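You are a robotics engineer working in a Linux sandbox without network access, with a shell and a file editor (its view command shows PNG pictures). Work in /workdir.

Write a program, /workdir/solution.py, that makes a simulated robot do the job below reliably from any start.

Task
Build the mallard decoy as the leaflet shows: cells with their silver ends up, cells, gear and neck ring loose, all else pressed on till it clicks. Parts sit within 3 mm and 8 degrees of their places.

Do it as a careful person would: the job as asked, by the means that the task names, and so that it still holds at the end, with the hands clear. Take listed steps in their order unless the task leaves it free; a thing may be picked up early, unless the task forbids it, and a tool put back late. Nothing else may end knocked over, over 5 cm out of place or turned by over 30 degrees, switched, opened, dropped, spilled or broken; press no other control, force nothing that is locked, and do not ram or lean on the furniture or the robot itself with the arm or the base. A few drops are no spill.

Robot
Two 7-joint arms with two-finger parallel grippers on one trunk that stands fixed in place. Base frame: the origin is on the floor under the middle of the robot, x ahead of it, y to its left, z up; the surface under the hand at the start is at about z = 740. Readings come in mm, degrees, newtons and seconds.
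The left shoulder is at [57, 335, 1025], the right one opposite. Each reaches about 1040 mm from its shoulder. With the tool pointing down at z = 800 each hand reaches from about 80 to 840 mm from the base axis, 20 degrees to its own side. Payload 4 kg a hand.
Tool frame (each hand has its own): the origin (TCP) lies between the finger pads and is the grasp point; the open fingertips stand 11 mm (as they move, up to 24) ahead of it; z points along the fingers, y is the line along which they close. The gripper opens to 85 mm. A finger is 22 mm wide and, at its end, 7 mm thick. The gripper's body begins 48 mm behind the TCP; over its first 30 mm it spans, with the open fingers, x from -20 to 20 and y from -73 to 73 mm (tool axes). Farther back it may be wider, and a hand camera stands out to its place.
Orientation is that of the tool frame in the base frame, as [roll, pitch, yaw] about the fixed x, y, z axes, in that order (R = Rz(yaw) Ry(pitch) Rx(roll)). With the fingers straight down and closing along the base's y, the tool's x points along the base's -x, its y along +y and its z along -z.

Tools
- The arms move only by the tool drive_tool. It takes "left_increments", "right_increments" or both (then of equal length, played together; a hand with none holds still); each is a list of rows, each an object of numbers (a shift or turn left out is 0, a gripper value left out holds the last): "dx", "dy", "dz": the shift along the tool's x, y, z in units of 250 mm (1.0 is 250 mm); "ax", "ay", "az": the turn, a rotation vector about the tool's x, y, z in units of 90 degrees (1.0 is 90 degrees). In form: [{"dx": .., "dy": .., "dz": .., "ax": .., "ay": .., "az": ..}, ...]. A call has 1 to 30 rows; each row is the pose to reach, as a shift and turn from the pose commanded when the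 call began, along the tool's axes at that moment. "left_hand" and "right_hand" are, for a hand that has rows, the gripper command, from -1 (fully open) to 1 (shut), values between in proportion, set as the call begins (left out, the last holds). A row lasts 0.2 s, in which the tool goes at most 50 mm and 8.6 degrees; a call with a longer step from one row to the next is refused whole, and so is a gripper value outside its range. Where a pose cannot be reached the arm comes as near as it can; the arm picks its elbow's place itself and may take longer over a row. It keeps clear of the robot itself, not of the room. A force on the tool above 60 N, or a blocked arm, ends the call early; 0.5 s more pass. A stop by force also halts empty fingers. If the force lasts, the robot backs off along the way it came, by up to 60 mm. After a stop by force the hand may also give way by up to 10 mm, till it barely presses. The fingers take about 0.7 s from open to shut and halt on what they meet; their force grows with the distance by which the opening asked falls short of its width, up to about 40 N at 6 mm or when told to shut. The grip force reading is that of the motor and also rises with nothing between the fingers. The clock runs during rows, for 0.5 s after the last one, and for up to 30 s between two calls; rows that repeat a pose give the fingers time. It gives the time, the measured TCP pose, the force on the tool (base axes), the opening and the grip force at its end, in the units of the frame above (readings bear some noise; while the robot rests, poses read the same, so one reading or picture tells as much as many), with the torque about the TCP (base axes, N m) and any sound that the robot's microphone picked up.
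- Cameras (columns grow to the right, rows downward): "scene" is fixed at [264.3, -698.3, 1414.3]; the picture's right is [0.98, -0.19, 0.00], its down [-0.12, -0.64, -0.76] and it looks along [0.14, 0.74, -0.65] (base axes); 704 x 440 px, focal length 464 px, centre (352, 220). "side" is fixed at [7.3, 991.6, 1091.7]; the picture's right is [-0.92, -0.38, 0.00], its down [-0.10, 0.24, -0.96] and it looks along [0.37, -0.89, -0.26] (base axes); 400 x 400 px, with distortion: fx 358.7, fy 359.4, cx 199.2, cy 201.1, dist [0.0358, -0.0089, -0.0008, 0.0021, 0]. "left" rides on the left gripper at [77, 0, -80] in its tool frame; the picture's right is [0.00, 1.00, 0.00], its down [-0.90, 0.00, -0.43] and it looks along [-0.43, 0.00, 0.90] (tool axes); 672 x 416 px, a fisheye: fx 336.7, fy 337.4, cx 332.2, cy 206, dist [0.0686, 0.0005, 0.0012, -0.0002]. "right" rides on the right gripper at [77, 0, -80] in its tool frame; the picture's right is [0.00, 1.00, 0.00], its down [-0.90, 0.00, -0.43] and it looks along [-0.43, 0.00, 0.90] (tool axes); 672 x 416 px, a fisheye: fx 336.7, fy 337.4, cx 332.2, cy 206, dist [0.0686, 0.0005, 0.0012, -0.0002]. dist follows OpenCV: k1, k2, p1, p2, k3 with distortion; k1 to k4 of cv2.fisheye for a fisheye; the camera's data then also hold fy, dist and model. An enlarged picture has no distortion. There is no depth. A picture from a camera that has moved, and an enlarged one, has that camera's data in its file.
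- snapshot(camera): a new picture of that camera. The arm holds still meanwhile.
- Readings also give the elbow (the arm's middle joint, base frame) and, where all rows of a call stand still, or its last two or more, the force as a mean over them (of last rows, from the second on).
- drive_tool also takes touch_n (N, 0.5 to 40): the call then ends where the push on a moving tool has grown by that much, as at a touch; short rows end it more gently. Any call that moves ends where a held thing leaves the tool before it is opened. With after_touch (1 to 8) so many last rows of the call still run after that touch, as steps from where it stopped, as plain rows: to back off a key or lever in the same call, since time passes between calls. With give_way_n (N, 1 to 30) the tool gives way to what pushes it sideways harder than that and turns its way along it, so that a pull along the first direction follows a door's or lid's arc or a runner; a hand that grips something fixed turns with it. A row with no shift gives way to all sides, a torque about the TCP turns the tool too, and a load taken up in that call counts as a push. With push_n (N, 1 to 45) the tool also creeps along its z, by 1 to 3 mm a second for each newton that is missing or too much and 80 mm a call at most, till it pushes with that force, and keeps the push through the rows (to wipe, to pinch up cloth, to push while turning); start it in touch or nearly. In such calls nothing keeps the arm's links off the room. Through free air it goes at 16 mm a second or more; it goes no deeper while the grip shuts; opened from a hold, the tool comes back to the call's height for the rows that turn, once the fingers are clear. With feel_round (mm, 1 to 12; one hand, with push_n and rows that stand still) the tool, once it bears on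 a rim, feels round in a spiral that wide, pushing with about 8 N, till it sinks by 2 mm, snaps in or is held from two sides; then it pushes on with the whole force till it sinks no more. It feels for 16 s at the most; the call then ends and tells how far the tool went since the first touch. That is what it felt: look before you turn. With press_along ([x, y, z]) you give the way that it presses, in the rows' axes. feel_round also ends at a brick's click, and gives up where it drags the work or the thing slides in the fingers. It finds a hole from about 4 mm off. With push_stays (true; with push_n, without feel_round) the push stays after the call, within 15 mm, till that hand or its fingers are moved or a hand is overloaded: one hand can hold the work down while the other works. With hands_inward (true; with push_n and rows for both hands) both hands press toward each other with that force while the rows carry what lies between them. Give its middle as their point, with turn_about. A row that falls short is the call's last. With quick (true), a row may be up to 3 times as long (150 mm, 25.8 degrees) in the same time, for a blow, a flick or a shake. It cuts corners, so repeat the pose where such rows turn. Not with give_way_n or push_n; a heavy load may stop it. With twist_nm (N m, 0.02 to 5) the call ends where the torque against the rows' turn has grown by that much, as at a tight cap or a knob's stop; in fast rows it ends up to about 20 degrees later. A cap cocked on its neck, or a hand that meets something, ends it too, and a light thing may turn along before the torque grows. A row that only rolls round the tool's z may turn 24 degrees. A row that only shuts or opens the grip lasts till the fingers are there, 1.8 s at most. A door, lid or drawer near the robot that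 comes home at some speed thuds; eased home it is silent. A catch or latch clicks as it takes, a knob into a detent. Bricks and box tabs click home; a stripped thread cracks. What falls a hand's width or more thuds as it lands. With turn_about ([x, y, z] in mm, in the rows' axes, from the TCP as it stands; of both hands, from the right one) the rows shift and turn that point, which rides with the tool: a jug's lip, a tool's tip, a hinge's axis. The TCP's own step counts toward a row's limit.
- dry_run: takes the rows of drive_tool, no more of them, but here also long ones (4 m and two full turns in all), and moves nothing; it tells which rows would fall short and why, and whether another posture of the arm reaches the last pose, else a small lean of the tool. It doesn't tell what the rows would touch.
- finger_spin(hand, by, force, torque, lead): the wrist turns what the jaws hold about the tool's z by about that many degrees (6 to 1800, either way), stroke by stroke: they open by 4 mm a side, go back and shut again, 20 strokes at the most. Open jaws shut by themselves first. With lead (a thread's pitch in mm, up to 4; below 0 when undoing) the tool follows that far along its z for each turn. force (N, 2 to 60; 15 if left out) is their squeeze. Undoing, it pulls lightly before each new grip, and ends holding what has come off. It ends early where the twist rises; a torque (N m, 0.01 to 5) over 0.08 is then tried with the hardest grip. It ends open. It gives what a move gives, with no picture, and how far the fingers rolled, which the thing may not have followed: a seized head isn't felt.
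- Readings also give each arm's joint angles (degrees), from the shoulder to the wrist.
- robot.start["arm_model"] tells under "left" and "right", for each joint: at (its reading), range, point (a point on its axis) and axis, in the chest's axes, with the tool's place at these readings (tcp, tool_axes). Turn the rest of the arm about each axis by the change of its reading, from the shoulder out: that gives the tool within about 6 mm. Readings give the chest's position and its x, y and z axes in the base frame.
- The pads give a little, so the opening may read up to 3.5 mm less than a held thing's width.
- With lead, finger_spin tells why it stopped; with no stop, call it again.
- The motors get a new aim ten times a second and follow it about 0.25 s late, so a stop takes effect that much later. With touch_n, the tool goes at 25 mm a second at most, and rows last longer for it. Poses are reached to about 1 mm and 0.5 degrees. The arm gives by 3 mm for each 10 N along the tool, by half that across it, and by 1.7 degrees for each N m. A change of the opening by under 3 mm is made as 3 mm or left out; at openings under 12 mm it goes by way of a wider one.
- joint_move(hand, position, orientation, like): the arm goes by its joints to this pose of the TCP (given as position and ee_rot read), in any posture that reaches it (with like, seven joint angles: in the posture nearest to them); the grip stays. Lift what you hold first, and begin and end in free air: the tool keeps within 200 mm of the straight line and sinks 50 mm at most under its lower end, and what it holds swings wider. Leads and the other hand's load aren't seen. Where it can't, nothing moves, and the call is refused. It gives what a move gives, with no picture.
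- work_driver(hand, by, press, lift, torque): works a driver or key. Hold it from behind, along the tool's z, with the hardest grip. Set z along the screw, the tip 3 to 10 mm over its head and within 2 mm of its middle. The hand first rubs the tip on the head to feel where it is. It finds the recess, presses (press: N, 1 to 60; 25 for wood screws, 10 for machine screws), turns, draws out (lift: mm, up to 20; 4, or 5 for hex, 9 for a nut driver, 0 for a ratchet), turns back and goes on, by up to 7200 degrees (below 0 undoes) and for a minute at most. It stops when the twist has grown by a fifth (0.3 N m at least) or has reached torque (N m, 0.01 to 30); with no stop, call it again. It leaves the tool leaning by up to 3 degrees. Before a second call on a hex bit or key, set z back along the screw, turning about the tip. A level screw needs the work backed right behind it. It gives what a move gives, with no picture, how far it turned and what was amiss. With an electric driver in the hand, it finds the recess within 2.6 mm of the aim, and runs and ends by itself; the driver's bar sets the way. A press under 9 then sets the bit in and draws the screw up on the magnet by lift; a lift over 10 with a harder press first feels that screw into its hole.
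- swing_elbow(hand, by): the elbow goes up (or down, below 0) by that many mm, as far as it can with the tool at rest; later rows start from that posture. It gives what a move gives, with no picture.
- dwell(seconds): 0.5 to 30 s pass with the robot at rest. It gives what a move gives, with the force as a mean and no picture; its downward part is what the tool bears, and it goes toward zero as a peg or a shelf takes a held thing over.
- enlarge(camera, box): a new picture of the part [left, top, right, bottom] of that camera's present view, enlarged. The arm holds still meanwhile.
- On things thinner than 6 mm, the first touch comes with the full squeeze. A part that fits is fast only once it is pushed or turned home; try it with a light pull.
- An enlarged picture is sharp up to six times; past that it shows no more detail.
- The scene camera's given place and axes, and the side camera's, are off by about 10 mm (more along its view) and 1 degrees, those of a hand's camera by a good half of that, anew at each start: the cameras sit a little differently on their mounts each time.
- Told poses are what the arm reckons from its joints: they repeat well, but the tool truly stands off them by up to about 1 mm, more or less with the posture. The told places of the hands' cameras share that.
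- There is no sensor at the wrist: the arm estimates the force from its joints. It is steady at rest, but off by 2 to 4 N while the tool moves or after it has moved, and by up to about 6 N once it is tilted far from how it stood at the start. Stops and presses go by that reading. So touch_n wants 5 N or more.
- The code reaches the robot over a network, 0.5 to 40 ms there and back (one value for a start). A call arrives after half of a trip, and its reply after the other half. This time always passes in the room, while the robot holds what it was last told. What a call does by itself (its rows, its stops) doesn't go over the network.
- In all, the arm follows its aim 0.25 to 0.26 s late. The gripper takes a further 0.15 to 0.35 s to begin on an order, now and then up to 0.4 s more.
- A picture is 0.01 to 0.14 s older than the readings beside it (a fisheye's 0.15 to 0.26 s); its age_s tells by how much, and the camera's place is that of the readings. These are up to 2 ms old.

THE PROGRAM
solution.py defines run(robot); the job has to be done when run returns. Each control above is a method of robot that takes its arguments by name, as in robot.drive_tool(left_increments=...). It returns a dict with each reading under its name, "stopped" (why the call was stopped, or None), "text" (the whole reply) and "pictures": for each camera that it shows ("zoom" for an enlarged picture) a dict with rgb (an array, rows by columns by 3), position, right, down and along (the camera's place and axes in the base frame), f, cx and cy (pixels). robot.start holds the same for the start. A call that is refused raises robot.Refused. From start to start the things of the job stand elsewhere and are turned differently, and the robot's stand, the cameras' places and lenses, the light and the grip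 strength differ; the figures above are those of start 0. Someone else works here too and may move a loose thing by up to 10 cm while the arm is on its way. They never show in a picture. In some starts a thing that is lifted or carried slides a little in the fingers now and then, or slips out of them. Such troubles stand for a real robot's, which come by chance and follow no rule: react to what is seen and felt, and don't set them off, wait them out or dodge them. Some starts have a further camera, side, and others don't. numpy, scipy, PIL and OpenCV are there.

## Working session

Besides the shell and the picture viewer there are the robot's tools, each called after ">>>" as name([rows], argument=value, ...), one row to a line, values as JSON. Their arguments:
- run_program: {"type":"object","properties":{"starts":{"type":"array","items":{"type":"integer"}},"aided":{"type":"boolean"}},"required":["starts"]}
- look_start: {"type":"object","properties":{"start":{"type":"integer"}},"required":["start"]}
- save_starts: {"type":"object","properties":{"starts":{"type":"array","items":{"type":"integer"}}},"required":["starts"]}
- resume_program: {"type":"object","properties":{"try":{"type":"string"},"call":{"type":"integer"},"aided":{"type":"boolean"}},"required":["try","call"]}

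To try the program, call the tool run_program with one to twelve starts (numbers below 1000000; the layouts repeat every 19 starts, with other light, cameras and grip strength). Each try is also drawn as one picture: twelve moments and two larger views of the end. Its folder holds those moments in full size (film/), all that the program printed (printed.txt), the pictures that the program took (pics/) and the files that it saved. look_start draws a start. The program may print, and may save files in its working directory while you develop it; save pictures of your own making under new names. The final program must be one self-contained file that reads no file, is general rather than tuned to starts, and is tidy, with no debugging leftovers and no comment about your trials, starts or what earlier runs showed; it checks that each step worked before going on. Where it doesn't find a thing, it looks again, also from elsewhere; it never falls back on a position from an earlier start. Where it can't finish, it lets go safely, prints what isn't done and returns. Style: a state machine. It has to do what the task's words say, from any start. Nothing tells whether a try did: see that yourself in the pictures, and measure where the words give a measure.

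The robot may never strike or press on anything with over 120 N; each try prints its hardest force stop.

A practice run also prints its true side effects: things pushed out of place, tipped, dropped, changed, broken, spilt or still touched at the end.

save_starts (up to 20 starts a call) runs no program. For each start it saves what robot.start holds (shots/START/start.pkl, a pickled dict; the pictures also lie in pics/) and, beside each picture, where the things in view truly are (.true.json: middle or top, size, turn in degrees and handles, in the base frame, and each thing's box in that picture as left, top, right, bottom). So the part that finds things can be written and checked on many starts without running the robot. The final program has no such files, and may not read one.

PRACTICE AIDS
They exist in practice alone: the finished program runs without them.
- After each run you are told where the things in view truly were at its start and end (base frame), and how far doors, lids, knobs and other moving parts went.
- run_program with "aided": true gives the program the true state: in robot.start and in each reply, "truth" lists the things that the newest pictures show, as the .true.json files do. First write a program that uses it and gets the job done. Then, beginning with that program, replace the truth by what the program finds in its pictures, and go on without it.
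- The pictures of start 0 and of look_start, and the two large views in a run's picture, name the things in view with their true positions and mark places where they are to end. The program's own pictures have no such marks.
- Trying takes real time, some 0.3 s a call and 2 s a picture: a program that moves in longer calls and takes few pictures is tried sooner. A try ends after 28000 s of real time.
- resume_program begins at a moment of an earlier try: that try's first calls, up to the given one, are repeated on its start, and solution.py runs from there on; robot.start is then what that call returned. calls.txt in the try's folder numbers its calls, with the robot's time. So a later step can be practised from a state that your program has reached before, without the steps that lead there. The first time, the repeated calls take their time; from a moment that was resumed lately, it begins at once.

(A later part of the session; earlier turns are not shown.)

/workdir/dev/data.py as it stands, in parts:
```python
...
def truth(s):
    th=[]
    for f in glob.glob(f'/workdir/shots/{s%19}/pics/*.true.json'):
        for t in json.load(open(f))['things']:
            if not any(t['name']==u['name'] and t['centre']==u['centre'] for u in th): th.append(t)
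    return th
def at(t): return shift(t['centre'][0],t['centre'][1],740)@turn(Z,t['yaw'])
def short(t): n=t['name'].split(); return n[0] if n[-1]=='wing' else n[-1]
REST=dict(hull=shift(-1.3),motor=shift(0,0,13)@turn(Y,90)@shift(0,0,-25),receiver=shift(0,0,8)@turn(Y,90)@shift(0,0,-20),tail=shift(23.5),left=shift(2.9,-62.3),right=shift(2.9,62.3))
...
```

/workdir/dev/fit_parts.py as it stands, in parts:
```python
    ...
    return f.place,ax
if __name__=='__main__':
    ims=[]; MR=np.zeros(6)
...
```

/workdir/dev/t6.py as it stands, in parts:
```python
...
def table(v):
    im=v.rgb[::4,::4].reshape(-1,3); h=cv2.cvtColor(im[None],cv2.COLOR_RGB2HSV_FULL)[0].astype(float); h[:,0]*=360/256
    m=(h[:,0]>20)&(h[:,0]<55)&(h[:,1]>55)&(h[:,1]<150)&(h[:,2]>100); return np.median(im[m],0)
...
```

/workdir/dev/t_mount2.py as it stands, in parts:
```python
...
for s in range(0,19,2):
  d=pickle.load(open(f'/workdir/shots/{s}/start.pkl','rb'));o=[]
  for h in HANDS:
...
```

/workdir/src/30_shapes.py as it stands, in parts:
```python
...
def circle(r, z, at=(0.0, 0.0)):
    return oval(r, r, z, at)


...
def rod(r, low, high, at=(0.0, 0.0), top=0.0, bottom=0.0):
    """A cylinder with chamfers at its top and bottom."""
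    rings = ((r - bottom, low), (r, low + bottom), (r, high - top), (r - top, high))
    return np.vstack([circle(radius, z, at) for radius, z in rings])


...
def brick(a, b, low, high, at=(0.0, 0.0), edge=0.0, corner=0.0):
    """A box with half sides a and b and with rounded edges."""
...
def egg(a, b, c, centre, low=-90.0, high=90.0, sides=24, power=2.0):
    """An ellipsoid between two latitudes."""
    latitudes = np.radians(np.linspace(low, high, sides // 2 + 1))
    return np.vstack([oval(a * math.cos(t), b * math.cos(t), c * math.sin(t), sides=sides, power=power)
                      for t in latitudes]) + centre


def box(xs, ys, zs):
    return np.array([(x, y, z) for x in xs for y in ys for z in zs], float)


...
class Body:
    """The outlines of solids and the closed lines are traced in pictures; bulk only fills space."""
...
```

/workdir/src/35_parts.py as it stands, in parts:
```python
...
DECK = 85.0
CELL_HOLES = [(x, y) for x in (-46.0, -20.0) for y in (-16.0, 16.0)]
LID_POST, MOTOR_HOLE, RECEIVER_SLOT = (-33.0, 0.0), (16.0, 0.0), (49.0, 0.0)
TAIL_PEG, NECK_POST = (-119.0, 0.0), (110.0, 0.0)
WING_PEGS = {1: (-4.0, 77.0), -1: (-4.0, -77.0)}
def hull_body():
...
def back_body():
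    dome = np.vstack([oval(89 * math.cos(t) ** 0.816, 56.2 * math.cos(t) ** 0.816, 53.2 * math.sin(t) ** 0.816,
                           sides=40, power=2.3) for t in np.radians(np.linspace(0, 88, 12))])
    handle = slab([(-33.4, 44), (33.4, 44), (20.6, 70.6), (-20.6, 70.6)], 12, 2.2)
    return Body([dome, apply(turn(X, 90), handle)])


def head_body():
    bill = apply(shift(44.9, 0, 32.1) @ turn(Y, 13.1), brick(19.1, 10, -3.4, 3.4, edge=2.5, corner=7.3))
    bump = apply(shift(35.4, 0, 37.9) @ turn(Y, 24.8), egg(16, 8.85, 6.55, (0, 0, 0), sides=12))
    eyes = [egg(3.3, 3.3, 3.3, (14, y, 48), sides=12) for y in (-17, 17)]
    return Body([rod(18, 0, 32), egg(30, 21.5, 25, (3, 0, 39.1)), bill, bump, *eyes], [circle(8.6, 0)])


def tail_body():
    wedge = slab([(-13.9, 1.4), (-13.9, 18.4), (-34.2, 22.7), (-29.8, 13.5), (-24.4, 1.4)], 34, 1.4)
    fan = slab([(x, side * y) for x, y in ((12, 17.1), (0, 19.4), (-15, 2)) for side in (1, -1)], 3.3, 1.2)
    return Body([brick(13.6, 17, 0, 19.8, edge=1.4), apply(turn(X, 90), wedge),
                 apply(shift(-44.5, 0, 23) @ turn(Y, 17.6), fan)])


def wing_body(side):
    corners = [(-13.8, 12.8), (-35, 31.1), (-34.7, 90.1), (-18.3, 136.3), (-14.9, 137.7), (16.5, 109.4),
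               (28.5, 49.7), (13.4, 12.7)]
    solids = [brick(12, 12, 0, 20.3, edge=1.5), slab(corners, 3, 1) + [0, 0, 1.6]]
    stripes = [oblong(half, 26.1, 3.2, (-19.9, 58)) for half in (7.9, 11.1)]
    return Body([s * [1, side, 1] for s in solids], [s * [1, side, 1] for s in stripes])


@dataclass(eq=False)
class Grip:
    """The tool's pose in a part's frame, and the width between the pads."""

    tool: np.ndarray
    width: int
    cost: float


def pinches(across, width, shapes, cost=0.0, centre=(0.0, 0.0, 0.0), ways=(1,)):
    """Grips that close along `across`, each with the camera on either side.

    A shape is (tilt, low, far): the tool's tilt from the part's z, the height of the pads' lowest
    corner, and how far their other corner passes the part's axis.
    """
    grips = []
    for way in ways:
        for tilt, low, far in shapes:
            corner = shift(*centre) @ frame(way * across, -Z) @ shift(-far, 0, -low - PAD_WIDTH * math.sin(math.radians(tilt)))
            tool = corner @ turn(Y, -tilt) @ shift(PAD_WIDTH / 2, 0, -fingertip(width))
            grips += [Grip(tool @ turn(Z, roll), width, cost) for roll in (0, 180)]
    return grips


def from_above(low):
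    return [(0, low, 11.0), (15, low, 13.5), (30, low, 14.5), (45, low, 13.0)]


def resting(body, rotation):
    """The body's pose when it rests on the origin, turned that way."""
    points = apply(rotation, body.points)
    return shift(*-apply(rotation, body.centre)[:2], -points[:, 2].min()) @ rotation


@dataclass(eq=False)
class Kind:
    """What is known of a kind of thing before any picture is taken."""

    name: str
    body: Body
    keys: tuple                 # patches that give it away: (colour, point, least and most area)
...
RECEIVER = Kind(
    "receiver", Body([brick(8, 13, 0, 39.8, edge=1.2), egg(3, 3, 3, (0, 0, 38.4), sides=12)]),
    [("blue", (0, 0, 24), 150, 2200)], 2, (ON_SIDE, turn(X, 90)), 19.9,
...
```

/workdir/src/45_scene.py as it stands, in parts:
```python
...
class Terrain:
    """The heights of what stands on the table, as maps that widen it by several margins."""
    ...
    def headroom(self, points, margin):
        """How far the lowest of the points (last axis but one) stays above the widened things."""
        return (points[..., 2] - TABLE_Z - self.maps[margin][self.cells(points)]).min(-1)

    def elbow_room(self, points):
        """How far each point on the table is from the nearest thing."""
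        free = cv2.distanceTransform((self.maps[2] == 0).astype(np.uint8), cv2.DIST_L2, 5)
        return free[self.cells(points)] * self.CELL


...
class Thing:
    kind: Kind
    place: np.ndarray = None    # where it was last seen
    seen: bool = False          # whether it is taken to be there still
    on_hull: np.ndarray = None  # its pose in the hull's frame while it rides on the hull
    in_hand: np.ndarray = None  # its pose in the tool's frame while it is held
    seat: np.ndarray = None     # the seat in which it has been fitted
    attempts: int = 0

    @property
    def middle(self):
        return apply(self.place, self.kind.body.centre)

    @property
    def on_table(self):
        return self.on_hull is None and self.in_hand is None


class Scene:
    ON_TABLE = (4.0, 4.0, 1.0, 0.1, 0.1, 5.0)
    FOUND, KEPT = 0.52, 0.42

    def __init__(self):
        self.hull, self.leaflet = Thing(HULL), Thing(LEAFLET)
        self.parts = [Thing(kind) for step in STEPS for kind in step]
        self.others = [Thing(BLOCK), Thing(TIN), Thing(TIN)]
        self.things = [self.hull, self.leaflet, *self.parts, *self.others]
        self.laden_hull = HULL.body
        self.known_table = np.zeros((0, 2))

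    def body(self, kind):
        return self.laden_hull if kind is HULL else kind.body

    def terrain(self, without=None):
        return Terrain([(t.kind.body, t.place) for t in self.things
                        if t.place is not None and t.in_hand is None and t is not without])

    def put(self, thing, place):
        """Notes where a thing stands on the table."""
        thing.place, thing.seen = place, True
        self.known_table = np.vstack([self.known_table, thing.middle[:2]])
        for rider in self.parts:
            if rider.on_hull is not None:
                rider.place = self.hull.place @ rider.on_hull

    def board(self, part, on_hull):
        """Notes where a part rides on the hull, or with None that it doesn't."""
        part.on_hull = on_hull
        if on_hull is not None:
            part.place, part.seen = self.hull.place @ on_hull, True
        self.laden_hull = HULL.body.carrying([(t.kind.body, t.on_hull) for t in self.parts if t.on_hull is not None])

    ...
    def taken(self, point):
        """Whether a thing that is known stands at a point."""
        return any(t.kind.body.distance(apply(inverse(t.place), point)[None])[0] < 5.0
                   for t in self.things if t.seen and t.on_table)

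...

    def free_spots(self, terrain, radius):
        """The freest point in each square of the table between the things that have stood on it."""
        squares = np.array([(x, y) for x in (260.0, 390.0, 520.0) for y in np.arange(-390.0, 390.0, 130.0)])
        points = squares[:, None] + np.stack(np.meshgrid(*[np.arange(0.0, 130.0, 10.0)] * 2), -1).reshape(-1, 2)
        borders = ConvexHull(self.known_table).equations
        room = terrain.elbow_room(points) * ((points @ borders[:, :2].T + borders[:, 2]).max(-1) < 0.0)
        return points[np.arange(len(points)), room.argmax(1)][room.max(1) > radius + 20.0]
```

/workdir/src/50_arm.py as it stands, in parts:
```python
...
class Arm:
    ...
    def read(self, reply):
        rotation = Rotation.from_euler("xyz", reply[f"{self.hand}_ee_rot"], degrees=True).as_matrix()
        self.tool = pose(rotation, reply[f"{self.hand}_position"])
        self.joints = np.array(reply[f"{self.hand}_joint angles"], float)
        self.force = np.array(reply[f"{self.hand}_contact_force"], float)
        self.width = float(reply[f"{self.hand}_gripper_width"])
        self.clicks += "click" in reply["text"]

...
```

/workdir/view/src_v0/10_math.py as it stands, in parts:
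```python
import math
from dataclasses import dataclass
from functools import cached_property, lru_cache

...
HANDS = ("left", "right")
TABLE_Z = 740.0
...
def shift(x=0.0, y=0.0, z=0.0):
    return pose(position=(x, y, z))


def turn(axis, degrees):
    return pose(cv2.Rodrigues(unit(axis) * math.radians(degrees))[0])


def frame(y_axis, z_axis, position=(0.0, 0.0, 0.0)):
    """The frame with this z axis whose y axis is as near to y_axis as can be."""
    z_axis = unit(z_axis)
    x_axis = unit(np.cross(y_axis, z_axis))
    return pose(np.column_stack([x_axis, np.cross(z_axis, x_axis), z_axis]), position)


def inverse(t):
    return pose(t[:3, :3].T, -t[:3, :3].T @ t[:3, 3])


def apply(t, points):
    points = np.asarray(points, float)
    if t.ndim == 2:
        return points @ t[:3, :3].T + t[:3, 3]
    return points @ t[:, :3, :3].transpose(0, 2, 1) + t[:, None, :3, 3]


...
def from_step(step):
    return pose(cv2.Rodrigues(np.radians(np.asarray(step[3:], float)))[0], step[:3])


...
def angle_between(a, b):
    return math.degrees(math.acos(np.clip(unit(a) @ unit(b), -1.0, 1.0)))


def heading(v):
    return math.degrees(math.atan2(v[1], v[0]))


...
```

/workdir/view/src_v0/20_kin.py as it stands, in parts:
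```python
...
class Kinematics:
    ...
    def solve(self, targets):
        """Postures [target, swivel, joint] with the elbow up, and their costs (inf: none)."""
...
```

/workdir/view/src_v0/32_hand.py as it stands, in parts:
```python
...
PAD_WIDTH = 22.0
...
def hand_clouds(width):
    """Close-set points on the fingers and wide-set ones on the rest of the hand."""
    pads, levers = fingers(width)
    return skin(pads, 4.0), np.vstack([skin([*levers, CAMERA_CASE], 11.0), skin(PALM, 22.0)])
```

```bash
cd /workdir && python - <<'E'
p='/workdir/src/35_parts.py'; s=open(p).read()
s=s[:s.index('@dataclass(eq=False)\nclass Grip:')]+'''@dataclass(eq=False)
class Grip:
    """The tool's pose in a part's frame, the width between the pads, and the opening to come and go with."""

    tool: np.ndarray
    width: int
    opening: int
    cost: float = 0.0


def pinches(across, width, shapes, cost=0.0, centre=(0.0, 0.0, 0.0), ways=(1,), spare=9):
    """Grips that close along `across`, each with the camera on either side.

    A shape is (tilt, low, far): the tool's tilt from the part's z, the height of the fingertips'
    lower corner, and how far their upper corner passes the part's axis.
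    """
    grips = []
    for way in ways:
        for tilt, low, far in shapes:
            corner = shift(*centre) @ frame(way * across, -Z) @ shift(-far, 0, -low - PAD_WIDTH * math.sin(math.radians(tilt)))
            tool = corner @ turn(Y, -tilt) @ shift(PAD_WIDTH / 2, 0, -fingertip(width))
            grips += [Grip(tool @ turn(Z, roll), width, width + spare, cost) for roll in (0, 180)]
    return grips


def from_above(low):
    return [(0, low, 11.0), (15, low, 13.5), (30, low, 14.5), (45, low, 13.0)]


def from_the_side(far):
    """Shapes for a part that may lie, with the fingertips that far past its axis."""
    return [(30, 20, far), (45, 18, far), (60, 14, far), (90, 9, far), (120, 12, far - 11)]


def resting(body, rotation):
    """The body's pose when it rests on the origin, turned that way."""
    points = apply(rotation, body.points)
    return shift(*-apply(rotation, body.centre)[:2], -points[:, 2].min()) @ rotation


@dataclass(eq=False)
class Kind:
    """What is known of a kind of thing before any picture is taken."""

    name: str
    body: Body
    keys: tuple = ()      # patches that give it away: (colour, point, least and most area)
    turns: int = 1        # into how many equal steps a turn about its z falls
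    lying: tuple = ()     # rotations in which it may rest, besides upright
    waist: float = None   # the middle of its length, if it looks nearly the same end for end
    grips: tuple = ()
    seats: tuple = ()     # where it belongs, in the hull's frame
    entry: float = 0.0    # how far above its seat it first meets the hull
    early: float = 0.0    # how far above its seat it may be let go
    drop: float = 0.0     # how far above the table it may be let go
    crown: tuple = None   # where a fingertip may press it home
    clicks: bool = False

    @cached_property
    def rests(self):
        return [resting(self.body, rotation) for rotation in (np.eye(4), *self.lying)]

    @cached_property
    def symmetries(self):
        return np.array([turn(Z, 360.0 * i / self.turns) for i in range(self.turns)])

    def level(self, place):
        """The nearest pose in which it rests on the table."""
        rest = max(self.rests, key=lambda r: r[2, :3] @ place[2, :3])
        flat = place @ inverse(rest)
        return shift(*flat[:2, 3], TABLE_Z) @ turn(Z, heading(flat[:, 0])) @ rest

    def end_for_end(self, place):
        """A lying pose, turned by half a turn on the spot."""
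        middle = shift(*apply(place, (0.0, 0.0, self.waist)))
        return middle @ turn(Z, 180) @ inverse(middle) @ place


ROUND = 24
ON_SIDE = turn(Y, 90)
BOTH_WAYS = (1, -1)
HEAD_ON_CHEEK = np.array([0.0, 0.0, 0.0, 83.8, 8.2, -7.85])

HULL = Kind(
    "hull", hull_body(), [("chestnut", (*NECK_POST, 101), 900, 7000), ("white", (0, 0, DECK), 6000, 30000)],
    grips=[grip for side, at in WING_PEGS.items()
           for grip in pinches(X, 24, [(0, 70, 9), (15, 70, 9.5), (30, 69, 9)], centre=(*at, 0), ways=(side,))]
    + pinches(Y, 10, from_above(87)[:3], 1.0, (*TAIL_PEG, 0), BOTH_WAYS)
    + pinches(Y, 14, from_above(103)[:3], 3.0, (*NECK_POST, 0), BOTH_WAYS))
BLOCK = Kind(
    "drilled block", Body([brick(75, 20, 0, 22)], [circle(8, 22, (x, 0)) for x in (-54, -18, 18, 54)]),
    [("pale", (0, 0, 22), 1500, 7500)], turns=2)
TIN = Kind(
    "tin", Body([rod(33, 0, 60, top=1.5)]),
    [("green", (0, 0, 60), 2500, 8000), ("chestnut", (0, 0, 60), 2500, 8000)], turns=ROUND)
LEAFLET = Kind("leaflet", Body([], bulk=[np.vstack([box((0, 193), (-210, 210), (0,)), box((152,), (-210, 210), (265,))])]))

CELL = Kind(
    "cell", Body([rod(7, 0, 48), rod(2.55, 48, 50, top=0.3)], [circle(7.02, 34.2), circle(7, 48)]),
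    [("orange", (0, 0, 17), 25, 800)], turns=ROUND, lying=[ON_SIDE], waist=24.0,
    grips=pinches(Y, 14, from_above(36)[:3]) + pinches(Y, 14, from_the_side(5), 0.5),
    seats=[shift(x, y, 60) for x, y in CELL_HOLES], entry=25, early=17, crown=(0, 0, 50))
LID = Kind(
    "cell lid", Body([brick(24.5, 27.5, 0, 13, edge=2, corner=5.4)]),
    [("yellow", (0, 0, 13), 1000, 4500)], turns=2,
    grips=pinches(X, 49, from_above(2.5)) + pinches(Y, 55, from_above(2.5)),
    seats=[shift(*LID_POST, 104)], entry=6, crown=(0, 0, 13), clicks=True)
MOTOR = Kind(
    "motor", Body([rod(13, 0, 37.8, top=0.25, bottom=1.5), rod(3, 37.8, 50, top=1)], [circle(13, 1.5), circle(13, 37.5)]),
    [("steel", (0, 0, 25), 60, 1600)], turns=ROUND, lying=[ON_SIDE], waist=18.9,
    grips=pinches(Y, 26, [(0, 26, 11), (15, 26, 11), *from_the_side(11)]),
    seats=[shift(*MOTOR_HOLE, 60)], entry=25, early=14, crown=(0, 0, 50), clicks=True)
RECEIVER = Kind(
    "receiver", Body([brick(8, 13, 0, 39.8, edge=1.2), egg(3, 3, 3, (0, 0, 38.4), sides=12)]),
    [("blue", (0, 0, 24), 150, 2200)], turns=2, lying=[ON_SIDE, turn(X, 90)], waist=19.9,
    grips=pinches(Y, 26, from_above(27)[:2] + from_the_side(6)) + pinches(X, 16, from_above(27)[:2] + from_the_side(11)),
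    seats=[shift(*RECEIVER_SLOT, 60)], entry=25, early=14, crown=(0, 0, 41.4), clicks=True)
GEAR = Kind(
    "gear", Body([rod(16.1, 0, 9)], [circle(4.35, 9)], roughness=0.45),
    [("red", (0, 0, 9), 300, 1500)], turns=ROUND,
    grips=pinches(Y, 33, from_above(2)[:3]), seats=[shift(*MOTOR_HOLE, 97.8)], entry=12.2, early=6)
BACK = Kind(
    "back", back_body(), [("black", (0, 0, 68), 300, 2500)], turns=2,
    grips=pinches(Y, 12, from_above(55), spare=14), seats=[shift(-8, 0, DECK)], entry=7, crown=(0, 0, 72.8), clicks=True)
RING = Kind(
    "neck ring", Body([rod(18.5, 0, 9, top=0.4, bottom=0.4)], [circle(8.55, 9), circle(18.1, 9)]),
    [("white", (0, 0, 9), 300, 1400)], turns=ROUND,
    grips=pinches(Y, 37, from_above(2)[:3]), seats=[shift(*NECK_POST, 101)], entry=24, early=8)
TAIL = Kind(
    "tail", tail_body(), [("black", (-9, 0, 19), 700, 3500)],
    grips=pinches(Y, 34, from_above(5), ways=BOTH_WAYS),
    seats=[shift(*TAIL_PEG, DECK)], entry=11, crown=(0, 0, 19.8), clicks=True)
HEAD = Kind(
    "head", head_body(), [("green", (2, 0, 34), 1200, 4500)],
    lying=[from_step(HEAD_ON_CHEEK), from_step(HEAD_ON_CHEEK * [1, 1, 1, -1, 1, -1])],
    grips=pinches(Y, 43, [(0, 28, 11), (15, 26, 12), (30, 24, 13)], centre=(3, 0, 0), ways=BOTH_WAYS)
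    + pinches(X, 36, [(60, -7.5, 6), (90, -5.5, 8), (110, -6, 2)], ways=BOTH_WAYS, spare=28),
    seats=[shift(*NECK_POST, 110)], entry=15, drop=9, crown=(3, 0, 64), clicks=True)
LEFT_WING, RIGHT_WING = (Kind(
    f"{name} wing", wing_body(side), [("violet", (-19.9, side * 56, 3), 250, 1300)],
    grips=pinches(X, 24, from_above(5), ways=BOTH_WAYS) + pinches(Y, 24, from_above(5), 0.5, ways=BOTH_WAYS),
    seats=[shift(*WING_PEGS[side], 81)], entry=12, crown=(0, 0, 20.3), clicks=True)
    for name, side in (("left", 1), ("right", -1)))

STEPS = ([CELL] * 4, [LID], [MOTOR, RECEIVER], [GEAR], [BACK], [RING], [TAIL, HEAD], [LEFT_WING, RIGHT_WING])


'''
open(p,'w').write(s)
p='/workdir/src/45_scene.py'; s=open(p).read()
s=s.replace('''    def terrain(self, without=None):
        return Terrain([(t.kind.body, t.place) for t in self.things
                        if t.place is not None and t.in_hand is None and t is not without])

    def put(self, thing, place):
        """Notes where a thing stands on the table."""
        thing.place, thing.seen = place, True
        self.known_table = np.vstack([self.known_table, thing.middle[:2]])
        for rider in self.parts:
            if rider.on_hull is not None:
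                rider.place = self.hull.place @ rider.on_hull
''','''    @property
    def riders(self):
        return [part for part in self.parts if part.on_hull is not None]

    def terrain(self, *without):
        return Terrain([(t.kind.body, t.place) for t in self.things
                        if t.place is not None and t.in_hand is None and t not in without])

    def put(self, thing, place):
        """Notes where a thing stands on the table."""
        thing.place, thing.seen = place, True
        for rider in self.riders:
            rider.place = self.hull.place @ rider.on_hull
''')
s=s.replace("for t in self.parts if t.on_hull is not None])","for t in self.riders])")
s=s.replace("        self.known_table = np.zeros((0, 2))\n","        self.borders = None\n")
s=s[:s.index('    def free_spots')]+'''    def stake_out(self):
        """Takes the ground between the things that stand on the table for table."""
        self.borders = ConvexHull([t.middle[:2] for t in self.things if t.seen]).equations

    def on_known_table(self, points):
        return (points[..., :2] @ self.borders[:, :2].T + self.borders[:, 2]).max(-1) < 0.0

    def free_spots(self, terrain, radius):
        """The freest point in each square of the table before the robot."""
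        squares = np.array([(x, y) for x in (260.0, 390.0, 520.0) for y in np.arange(-390.0, 390.0, 130.0)])
        points = squares[:, None] + np.stack(np.meshgrid(*[np.arange(0.0, 130.0, 10.0)] * 2), -1).reshape(-1, 2)
        room = terrain.elbow_room(points) * self.on_known_table(points)
        return points[np.arange(len(points)), room.argmax(1)][room.max(1) > radius + 20.0]


'''
open(p,'w').write(s)
E
cat > src/60_planner.py <<'E'
# ----------------------------------------------------------------------------
# Choosing hands, grips and the stops at which a part is regripped
# ----------------------------------------------------------------------------


@dataclass(eq=False)
class Stop:
    """A pose for a part: in the hull's frame, or in the base frame for one on the table."""

    place: np.ndarray
    on_hull: bool = False

    def located(self, hull):
        return hull.place @ self.place if self.on_hull else self.place


class Planner:
    REGRIP = 5.0
    AWKWARD = 5.0
    WORKPLACE = np.array([480.0, 0.0])

    def __init__(self, arms, scene, part):
        self.arms, self.scene, self.part, self.kind = arms, scene, part, part.kind
        self.terrain = scene.terrain(part)

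    @cached_property
    def seats(self):
        """The free seats in which the part keeps clear of what stands round the hull."""
        scene = self.scene
        around = scene.terrain(self.part, scene.hull, *scene.riders)
        return [Stop(seat, True) for seat in self.kind.seats if not any(seat is t.seat for t in scene.parts)
                and around.headroom(apply(scene.hull.place @ seat, self.kind.body.cloud), 14) > 5.0]

    @cached_property
    def waysides(self):
        """The poses on the table in which the part can be let go and taken anew."""
        kind = self.kind
        return [Stop(shift(x, y, TABLE_Z) @ turn(Z, yaw) @ rest)
                for x, y in self.scene.free_spots(self.terrain, kind.body.radius) for rest in kind.rests
                for yaw in range(0, 360 // kind.turns if rest is kind.rests[0] else 360, 30)]

    def rate(self, tools, grip, most_lift, on_hull):
        """Costs [pose, arm] of holding the tool so, and how far above each pose it has to stay."""
        lean = np.degrees(np.arccos(np.clip(-tools[:, 2, 2], -1.0, 1.0)))
        costs, lifts = np.full((len(tools), len(self.arms)), np.inf), np.zeros(len(tools))
        chosen = np.flatnonzero((lean < 68.0) & (np.abs(tools[:, 2, 1]) < 0.2))
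        if not len(chosen):
            return costs, lifts
        tools, (pads, rest) = tools[chosen], hand_clouds(grip.opening)
        pads, rest = apply(tools, np.vstack([pads, hand_clouds(grip.width)[0]])), apply(tools, rest)
        room = self.terrain.headroom
        lift = np.maximum(np.maximum(0.6 - room(pads, 2), 5.0 - room(rest, 8)), 0.0)
        cost = grip.cost + (lean[chosen] / np.where(on_hull[chosen], 20.0, 35.0)) ** 2 + lift / 8.0 + 1.0 * (lift > 0.0)
        cost += 1.0 * (room(pads, 4) + lift < 0.0) + 0.5 * (room(pads, 8) + lift < 0.0)
        cost += 1.0 * (room(rest, 14) + lift < 4.0) + 0.5 * (room(rest, 30) + lift < 4.0)
        cost[lift > most_lift[chosen]] = np.inf
        for i, arm in enumerate(self.arms):
            strain = [arm.kinematics.solve(t)[1].min(1) for t in (tools, tools @ shift(z=-60.0), shift(z=60.0) @ tools)]
            costs[chosen, i] = cost + sum(strain) / 3.0
        lifts[chosen] = lift
        return costs, lifts

    def tabulate(self, stops, grips):
        """Costs [stop, symmetry, arm, grip] and lifts [stop, symmetry, grip]."""
        kind = self.kind
        places = np.array([stop.located(self.scene.hull) for stop in stops]).reshape(-1, 1, 4, 4) @ kind.symmetries
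        on_hull = np.repeat([stop.on_hull for stop in stops], kind.turns)
        rated = [self.rate((places @ grip.tool).reshape(-1, 4, 4), grip, np.where(on_hull, kind.early, kind.drop), on_hull)
                 for grip in grips]
        costs, lifts = (np.stack(column, -1) for column in zip(*rated))
        return costs.reshape(len(stops), kind.turns, *costs.shape[1:]), lifts.reshape(len(stops), kind.turns, len(grips))

    def outlook(self, stops):
        """What remains to be paid from each stop, and from each [arm, grip]."""
        costs, lifts = self.tabulate(stops, self.kind.grips)
        placing, taking = costs.min(1), np.where(lifts[:, :, None] > 0.0, np.inf, costs).min(1)
        seat = np.array([stop.on_hull for stop in stops], bool)
        values = np.where(seat, 0.0, np.inf)
        for _ in range(4):
            onward = (placing + values[:, None, None]).min(0, initial=np.inf)
            values = np.where(seat, 0.0, self.REGRIP + (taking + onward).min((1, 2)))
        return values, onward

    def taking(self):
        """Costs [symmetry, arm, grip] of taking the part where it is."""
        part = self.part
        costs, lifts = self.tabulate([Stop(part.place) if part.on_table else Stop(part.on_hull, True)], self.kind.grips)
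        return np.where(lifts[0, :, None] > 0.0, np.inf, costs[0])

    def awkwardness(self):
        """The cost of the best way into a seat; endless if there is none, or no way to take the part."""
        return self.outlook(self.seats)[1].min() if np.isfinite(self.taking().min()) else np.inf

    def cheapest(self, costs):
        if np.isfinite(costs.min()):
            symmetry, arm, index = np.unravel_index(costs.argmin(), costs.shape)
            grip = self.kind.grips[index]
            return self.arms[arm], replace(grip, tool=self.kind.symmetries[symmetry] @ grip.tool)

    def pick(self):
        """The arm and the grip with which to take the part, or None."""
        costs = self.taking()
        if self.kind is HULL:
            return self.cheapest(costs)
        total = costs + self.outlook(self.seats)[1]
        if total.min() > costs.min() + self.REGRIP + 1.0:
            total = costs + self.outlook(self.seats + self.waysides)[1]
        return self.cheapest(total)

    def place(self, arm, grip):
        """The stop for the part in an arm's hand, the symmetry to arrive in and the lift there, or None."""
        held, stops = [replace(grip, tool=inverse(self.part.in_hand))], self.seats
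        costs, lifts = self.tabulate(stops, held)
        total = costs[..., self.arms.index(arm), 0]
        if total.min(initial=np.inf) > self.REGRIP + 1.0:
            stops = self.seats + self.waysides
            costs, lifts = self.tabulate(stops, held)
            total = costs[..., self.arms.index(arm), 0] + np.minimum(self.outlook(stops)[0], 100.0)[:, None]
        if np.isfinite(total.min(initial=np.inf)):
            stop, symmetry = np.unravel_index(total.argmin(), total.shape)
            return stops[stop], self.kind.symmetries[symmetry], lifts[stop, symmetry, 0]

    def fingertip(self):
        """The arm and the tool's pose with which shut fingers press the part into its seat, or None."""
        crown = apply(self.part.place, self.kind.crown)
        seated = crown - Z * (self.part.on_hull[2, 3] - self.kind.seats[0][2, 3])
        turns = np.array([turn(Z, yaw) @ frame(Y, -Z) @ turn(Y, lean) @ shift(z=-fingertip(0))
                          for yaw in range(0, 360, 15) for lean in (0, -12, 12, -24, 24)])
        costs, _ = self.rate(shift(*seated) @ turns, Grip(None, 0, 0), np.full(len(turns), 1.5), np.ones(len(turns), bool))
        if np.isfinite(costs.min()):
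            index, arm = np.unravel_index(costs.argmin(), costs.shape)
            return self.arms[arm], shift(*crown) @ turns[index]

    def slide(self):
        """A shift of the hull over free table that makes the part less awkward to fit, or None."""
        scene, hull, start = self.scene, self.scene.hull, self.scene.hull.place
        around = scene.terrain(hull, *scene.riders)
        cloud = apply(start, scene.laden_hull.cloud)
        shifts = np.array([(x, y, 0.0) for x in range(-240, 121, 40) for y in range(-160, 161, 40) if x or y])
        shifts = sorted(shifts, key=lambda s: np.linalg.norm(start[:2, 3] + s[:2] - self.WORKPLACE) + 0.3 * np.linalg.norm(s))
        free = (s for s in shifts if scene.on_known_table(start[:3, 3] + s)
                and around.headroom(cloud + np.linspace(0.2 * s, s, 12)[:, None], 14).min() > -1.0)
        best, least = None, self.awkwardness() - 2.0
        for s in islice(free, 12):
            scene.put(hull, shift(*s) @ start)
            cost = Planner(self.arms, scene, self.part).awkwardness()
            scene.put(hull, start)
            if cost < least:
                best, least = s, cost - 1.0
            if cost < self.AWKWARD / 2:
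                break
        return best


E
sed -i 's/^from dataclasses import dataclass$/from dataclasses import dataclass, replace/; s/^from functools import cached_property, lru_cache$/from functools import cached_property, lru_cache\nfrom itertools import islice/' src/10_math.py
cat > dev/t9.py <<'E'
# offline planner simulation over the 19 layouts
from data import *
class R: 
    Refused=Exception
def mk(s):
    r=R(); r.start=pickle.load(open(f'/workdir/shots/{s}/start.pkl','rb')); arms=[Arm(r,h) for h in HANDS]; sc=Scene(); th=truth(s)
    for t in th:
        n=short(t)
        if n=='leaflet': continue
        for u in sc.things:
            m=u.kind.name.split(); m=m[0] if m[-1]=='wing' else m[-1]
            if m==n and not u.seen:
                p=at(t)@REST.get(n,np.eye(4)); sc.put(u,p if n not in('motor','receiver','head') else u.kind.level(p)); break
    sc.stake_out()
    return arms,sc
def lean(T): return angle_between(T[:3,2],-Z)
if __name__=='__main__':
  for s in map(int,sys.argv[1:]):
    arms,sc=mk(s); out=[]; t0=time.time()
    for part in sc.parts:
        txt=part.kind.name.split()[0 if 'wing' in part.kind.name or 'lid' not in part.kind.name and 'ring' not in part.kind.name else -1]+':'
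        for hop in range(5):
            P=Planner(arms,sc,part); aw=P.awkwardness()
            if aw>P.AWKWARD:
                sl=P.slide(); g=Planner(arms,sc,sc.hull).pick()
                txt+=' [aw %.1f slide %s grip %s]'%(aw,sl,g and (g[0].hand,g[1].width,round(lean(sc.hull.place@g[1].tool))))
                if sl is not None and g: sc.put(sc.hull,shift(*sl)@sc.hull.place)
            r=Planner(arms,sc,part).pick()
            if r is None: txt+=' NOPICK'; break
            arm,g=r; T=part.place@g.tool; part.in_hand=inverse(g.tool)
            r=Planner(arms,sc,part).place(arm,g)
            if r is None: txt+=' NOPLACE'; part.in_hand=None; break
            stop,sym,lift=r; P=stop.located(sc.hull)@sym@g.tool; part.in_hand=None
            txt+=' %s%d>%d%s'%(arm.hand[0].upper(),lean(T),lean(P),'+%.0f'%lift if lift else '')
            if stop.on_hull:
                sc.board(part,stop.place)
                if part.kind.crown and Planner(arms,sc,part).fingertip() is None: txt+=' NOTIP'
                part.seat=stop.place; break
            else: sc.put(part,stop.place)
        out.append(txt)
    print(s,' | '.join(out),'%.0fs'%(time.time()-t0),flush=True)
E
(python dev/t9.py 0 1 2 3 4 5 6 7 8 > view/p1.txt 2>&1 & python dev/t9.py 9 10 11 12 13 14 15 16 17 18 > view/p2.txt 2>&1; wait; cat view/p1.txt view/p2.txt | sed 's/cell: //g')
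```

```text
0 R14>14 | L0>0 | R0>0+1 | R0>0+14 | lid: L14>14 | motor: L30>59 L0>0 | receiver: R60>29+6 | gear: L0>0 | back: L0>0 | ring: L0>0 | tail: L0>0 | head: L26>59+8 L0>0 | left: R0>0 | right: R0>0 12s
1 L0>0 | L0>0 | L0>0 | L14>14+1 | lid: L14>14 | motor: R60>29+6 | receiver: R0>0 R60>29+6 | gear: L0>0 | back: L0>0 | ring: R0>0 | tail: R0>0 | head: R26>59+8 R0>0 | left: R14>14 | right: R0>0 15s
2 R0>0 | R0>0 | R0>0 | R0>0+14 | lid: L29>29 | motor: L30>59 R0>0 | receiver: L60>29+6 | gear: L14>14 | back: L29>29 | ring: R0>0 | tail: R0>0 R14>14 | head: R26>59+8 R0>0 | left: R14>14 | right: [aw inf slide [-120.  160.    0.] grip ('left', 24, 15)] R14>14 R14>14 15s
3 L0>0 | L0>0 | L0>0 | L0>0+14 | lid: R14>14 | motor: L30>59 L0>0 | receiver: [aw inf slide [-40.   0.   0.] grip ('right', 24, 0)] R0>0 R60>29+6 | gear: R14>14 | back: L0>0 | ring: L0>0 | tail: R0>0 | head: R26>59+8 L0>0 | left: L14>14 L14>14 | right: R14>14 17s
4 L14>14 | L0>0 | L0>0+14 | L0>0+14 | lid: L14>14 | motor: L45>45 L0>0 | receiver: L0>0 R60>29+6 | gear: L0>0 | back: L0>0 | ring: L0>0 | tail: L0>0 | head: R26>59+8 L0>0 | left: L14>14 | right: R14>14 15s
5 L0>0 | L0>0 | L0>0 | L0>0+1 | lid: L14>14 | motor: L30>59 L0>0 | receiver: L45>45 R0>0 | gear: L0>0 | back: L0>0 | ring: R0>0 | tail: R14>14 | head: R26>59+8 L0>0 | left: R14>14 | right: L0>0 14s
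6 L14>14 | L14>14 | L14>14+14 | L14>14+14 | lid: L14>14 | motor: L0>0 R60>29+6 | receiver: L60>29+6 | gear: R14>14 | back: L29>29 | ring: R14>14 | tail: R0>0 L14>14 | head: R26>59+8 R29>29 | left: [aw inf slide [-240.    0.    0.] grip ('left', 24, 15)] R0>0 | right: R14>14 R14>14 15s
7 L0>0 | L0>0 | L0>0 | L0>0+14 | lid: R14>14 | motor: L45>45 L0>0 | receiver: L45>45 L0>0 | gear: R0>0 | back: L0>0 | ring: R0>0 | tail: L0>0 | head: L26>59+8 L0>0 | left: R14>14 | right: R14>14 R0>0 14s
8 L0>0 | R0>0 | R0>0 | L0>0+14 | lid: R14>14 | motor: L60>29+6 | receiver: L30>59 L0>0 | gear: R0>0 | back: L0>0 | ring: L0>0 | tail: R0>0 | head: R27>27 L26>59+8 R0>0 | left: R14>14 | right: R14>14 15s
9 L0>0 | L14>14 | R14>14 | R0>0+14 | lid: R14>14 | motor: R45>45 R0>0 | receiver: R45>45 R0>0 | gear: L0>0 | back: L0>0 | ring: L0>0 | tail: R0>0 | head: R26>59+8 L0>0 | left: R14>14 | right: R0>0 15s
10 L0>0 | R0>0 | R14>14 | R14>14+6 | lid: L0>0 | motor: L30>59 L0>0 | receiver: L30>59 L0>0 | gear: L0>0 | back: L0>0 | ring: R0>0 | tail: R14>14 | head: R26>59+8 R0>0 | left: R14>14 | right: R0>0 L14>14 17s
11 L0>0 | L0>0 | L0>0 | L14>14+1 | lid: L14>14 | motor: L30>59 R0>0 | receiver: R60>29+6 | gear: L0>0 | back: L0>0 | ring: R0>0 | tail: R14>14 | head: R26>59+8 L0>0 | left: L0>0 | right: L0>0 13s
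12 R0>0 | L0>0 | L0>0 | L0>0+1 | lid: L14>14 | motor: R30>59 L0>0 | receiver: L0>0 L60>29+6 | gear: L0>0 | back: L0>0 | ring: L0>0 | tail: L0>0 | head: L11>11 L26>59+8 L0>0 | left: L0>0 | right: L14>14 16s
13 L0>0 | L0>0 | L0>0+1 | L0>0+14 | lid: L0>0 | motor: R30>59 L0>0 | receiver: L0>0 L60>29+6 | gear: L0>0 | back: L14>14 | ring: R14>14 | tail: R0>0 | head: R26>59+8 L0>0 | left: R14>14 | right: [aw inf slide [-160.  -80.    0.] grip None] NOPICK 15s
14 L0>0 | L14>14 | R14>14 | L0>0+1 | lid: L0>0 | motor: L0>0 R60>29+6 | receiver: L0>0 L60>29+6 | gear: L14>14 | back: L0>0 | ring: L0>0 | tail: R0>0 | head: R26>59+8 R0>0 | left: L14>14 | right: R0>0 17s
15 L0>0 | L0>0 | L0>0 | L0>0+14 | lid: L14>14 | motor: L30>59 R0>0 | receiver: R30>59 R0>0 | gear: L0>0 | back: L0>0 | ring: R14>14 | tail: R0>0 | head: L26>59+8 R14>14 | left: L14>14 | right: R14>14 15s
16 L0>0 | L0>0 | L0>0 | L0>0+14 | lid: L14>14 | motor: R30>59 R0>0 | receiver: R30>59 R0>0 | gear: R0>0 | back: L0>0 | ring: R0>0 | tail: R0>0 | head: R27>27 R26>59+8 R0>0 | left: R14>14 | right: L14>14 16s
17 L0>0 | L0>0 | L0>0 | L0>0+14 | lid: L0>0 | motor: L0>0 L60>29+6 | receiver: R30>59 R0>0 | gear: L14>14 | back: L0>0 | ring: L0>0 | tail: R0>0 | head: R11>11 L26>59+8 L0>0 | left: R14>14 | right: R14>14 14s
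18 L0>0 | L0>0 | L0>0 | L0>0+14 | lid: L14>14 | motor: L45>45 L0>0 | receiver: L45>45 L0>0 | gear: L0>0 | back: L0>0 | ring: L0>0 | tail: L0>0 | head: R26>59+8 L0>0 | left: R45>45 | right: R0>0 L0>0 12s
```

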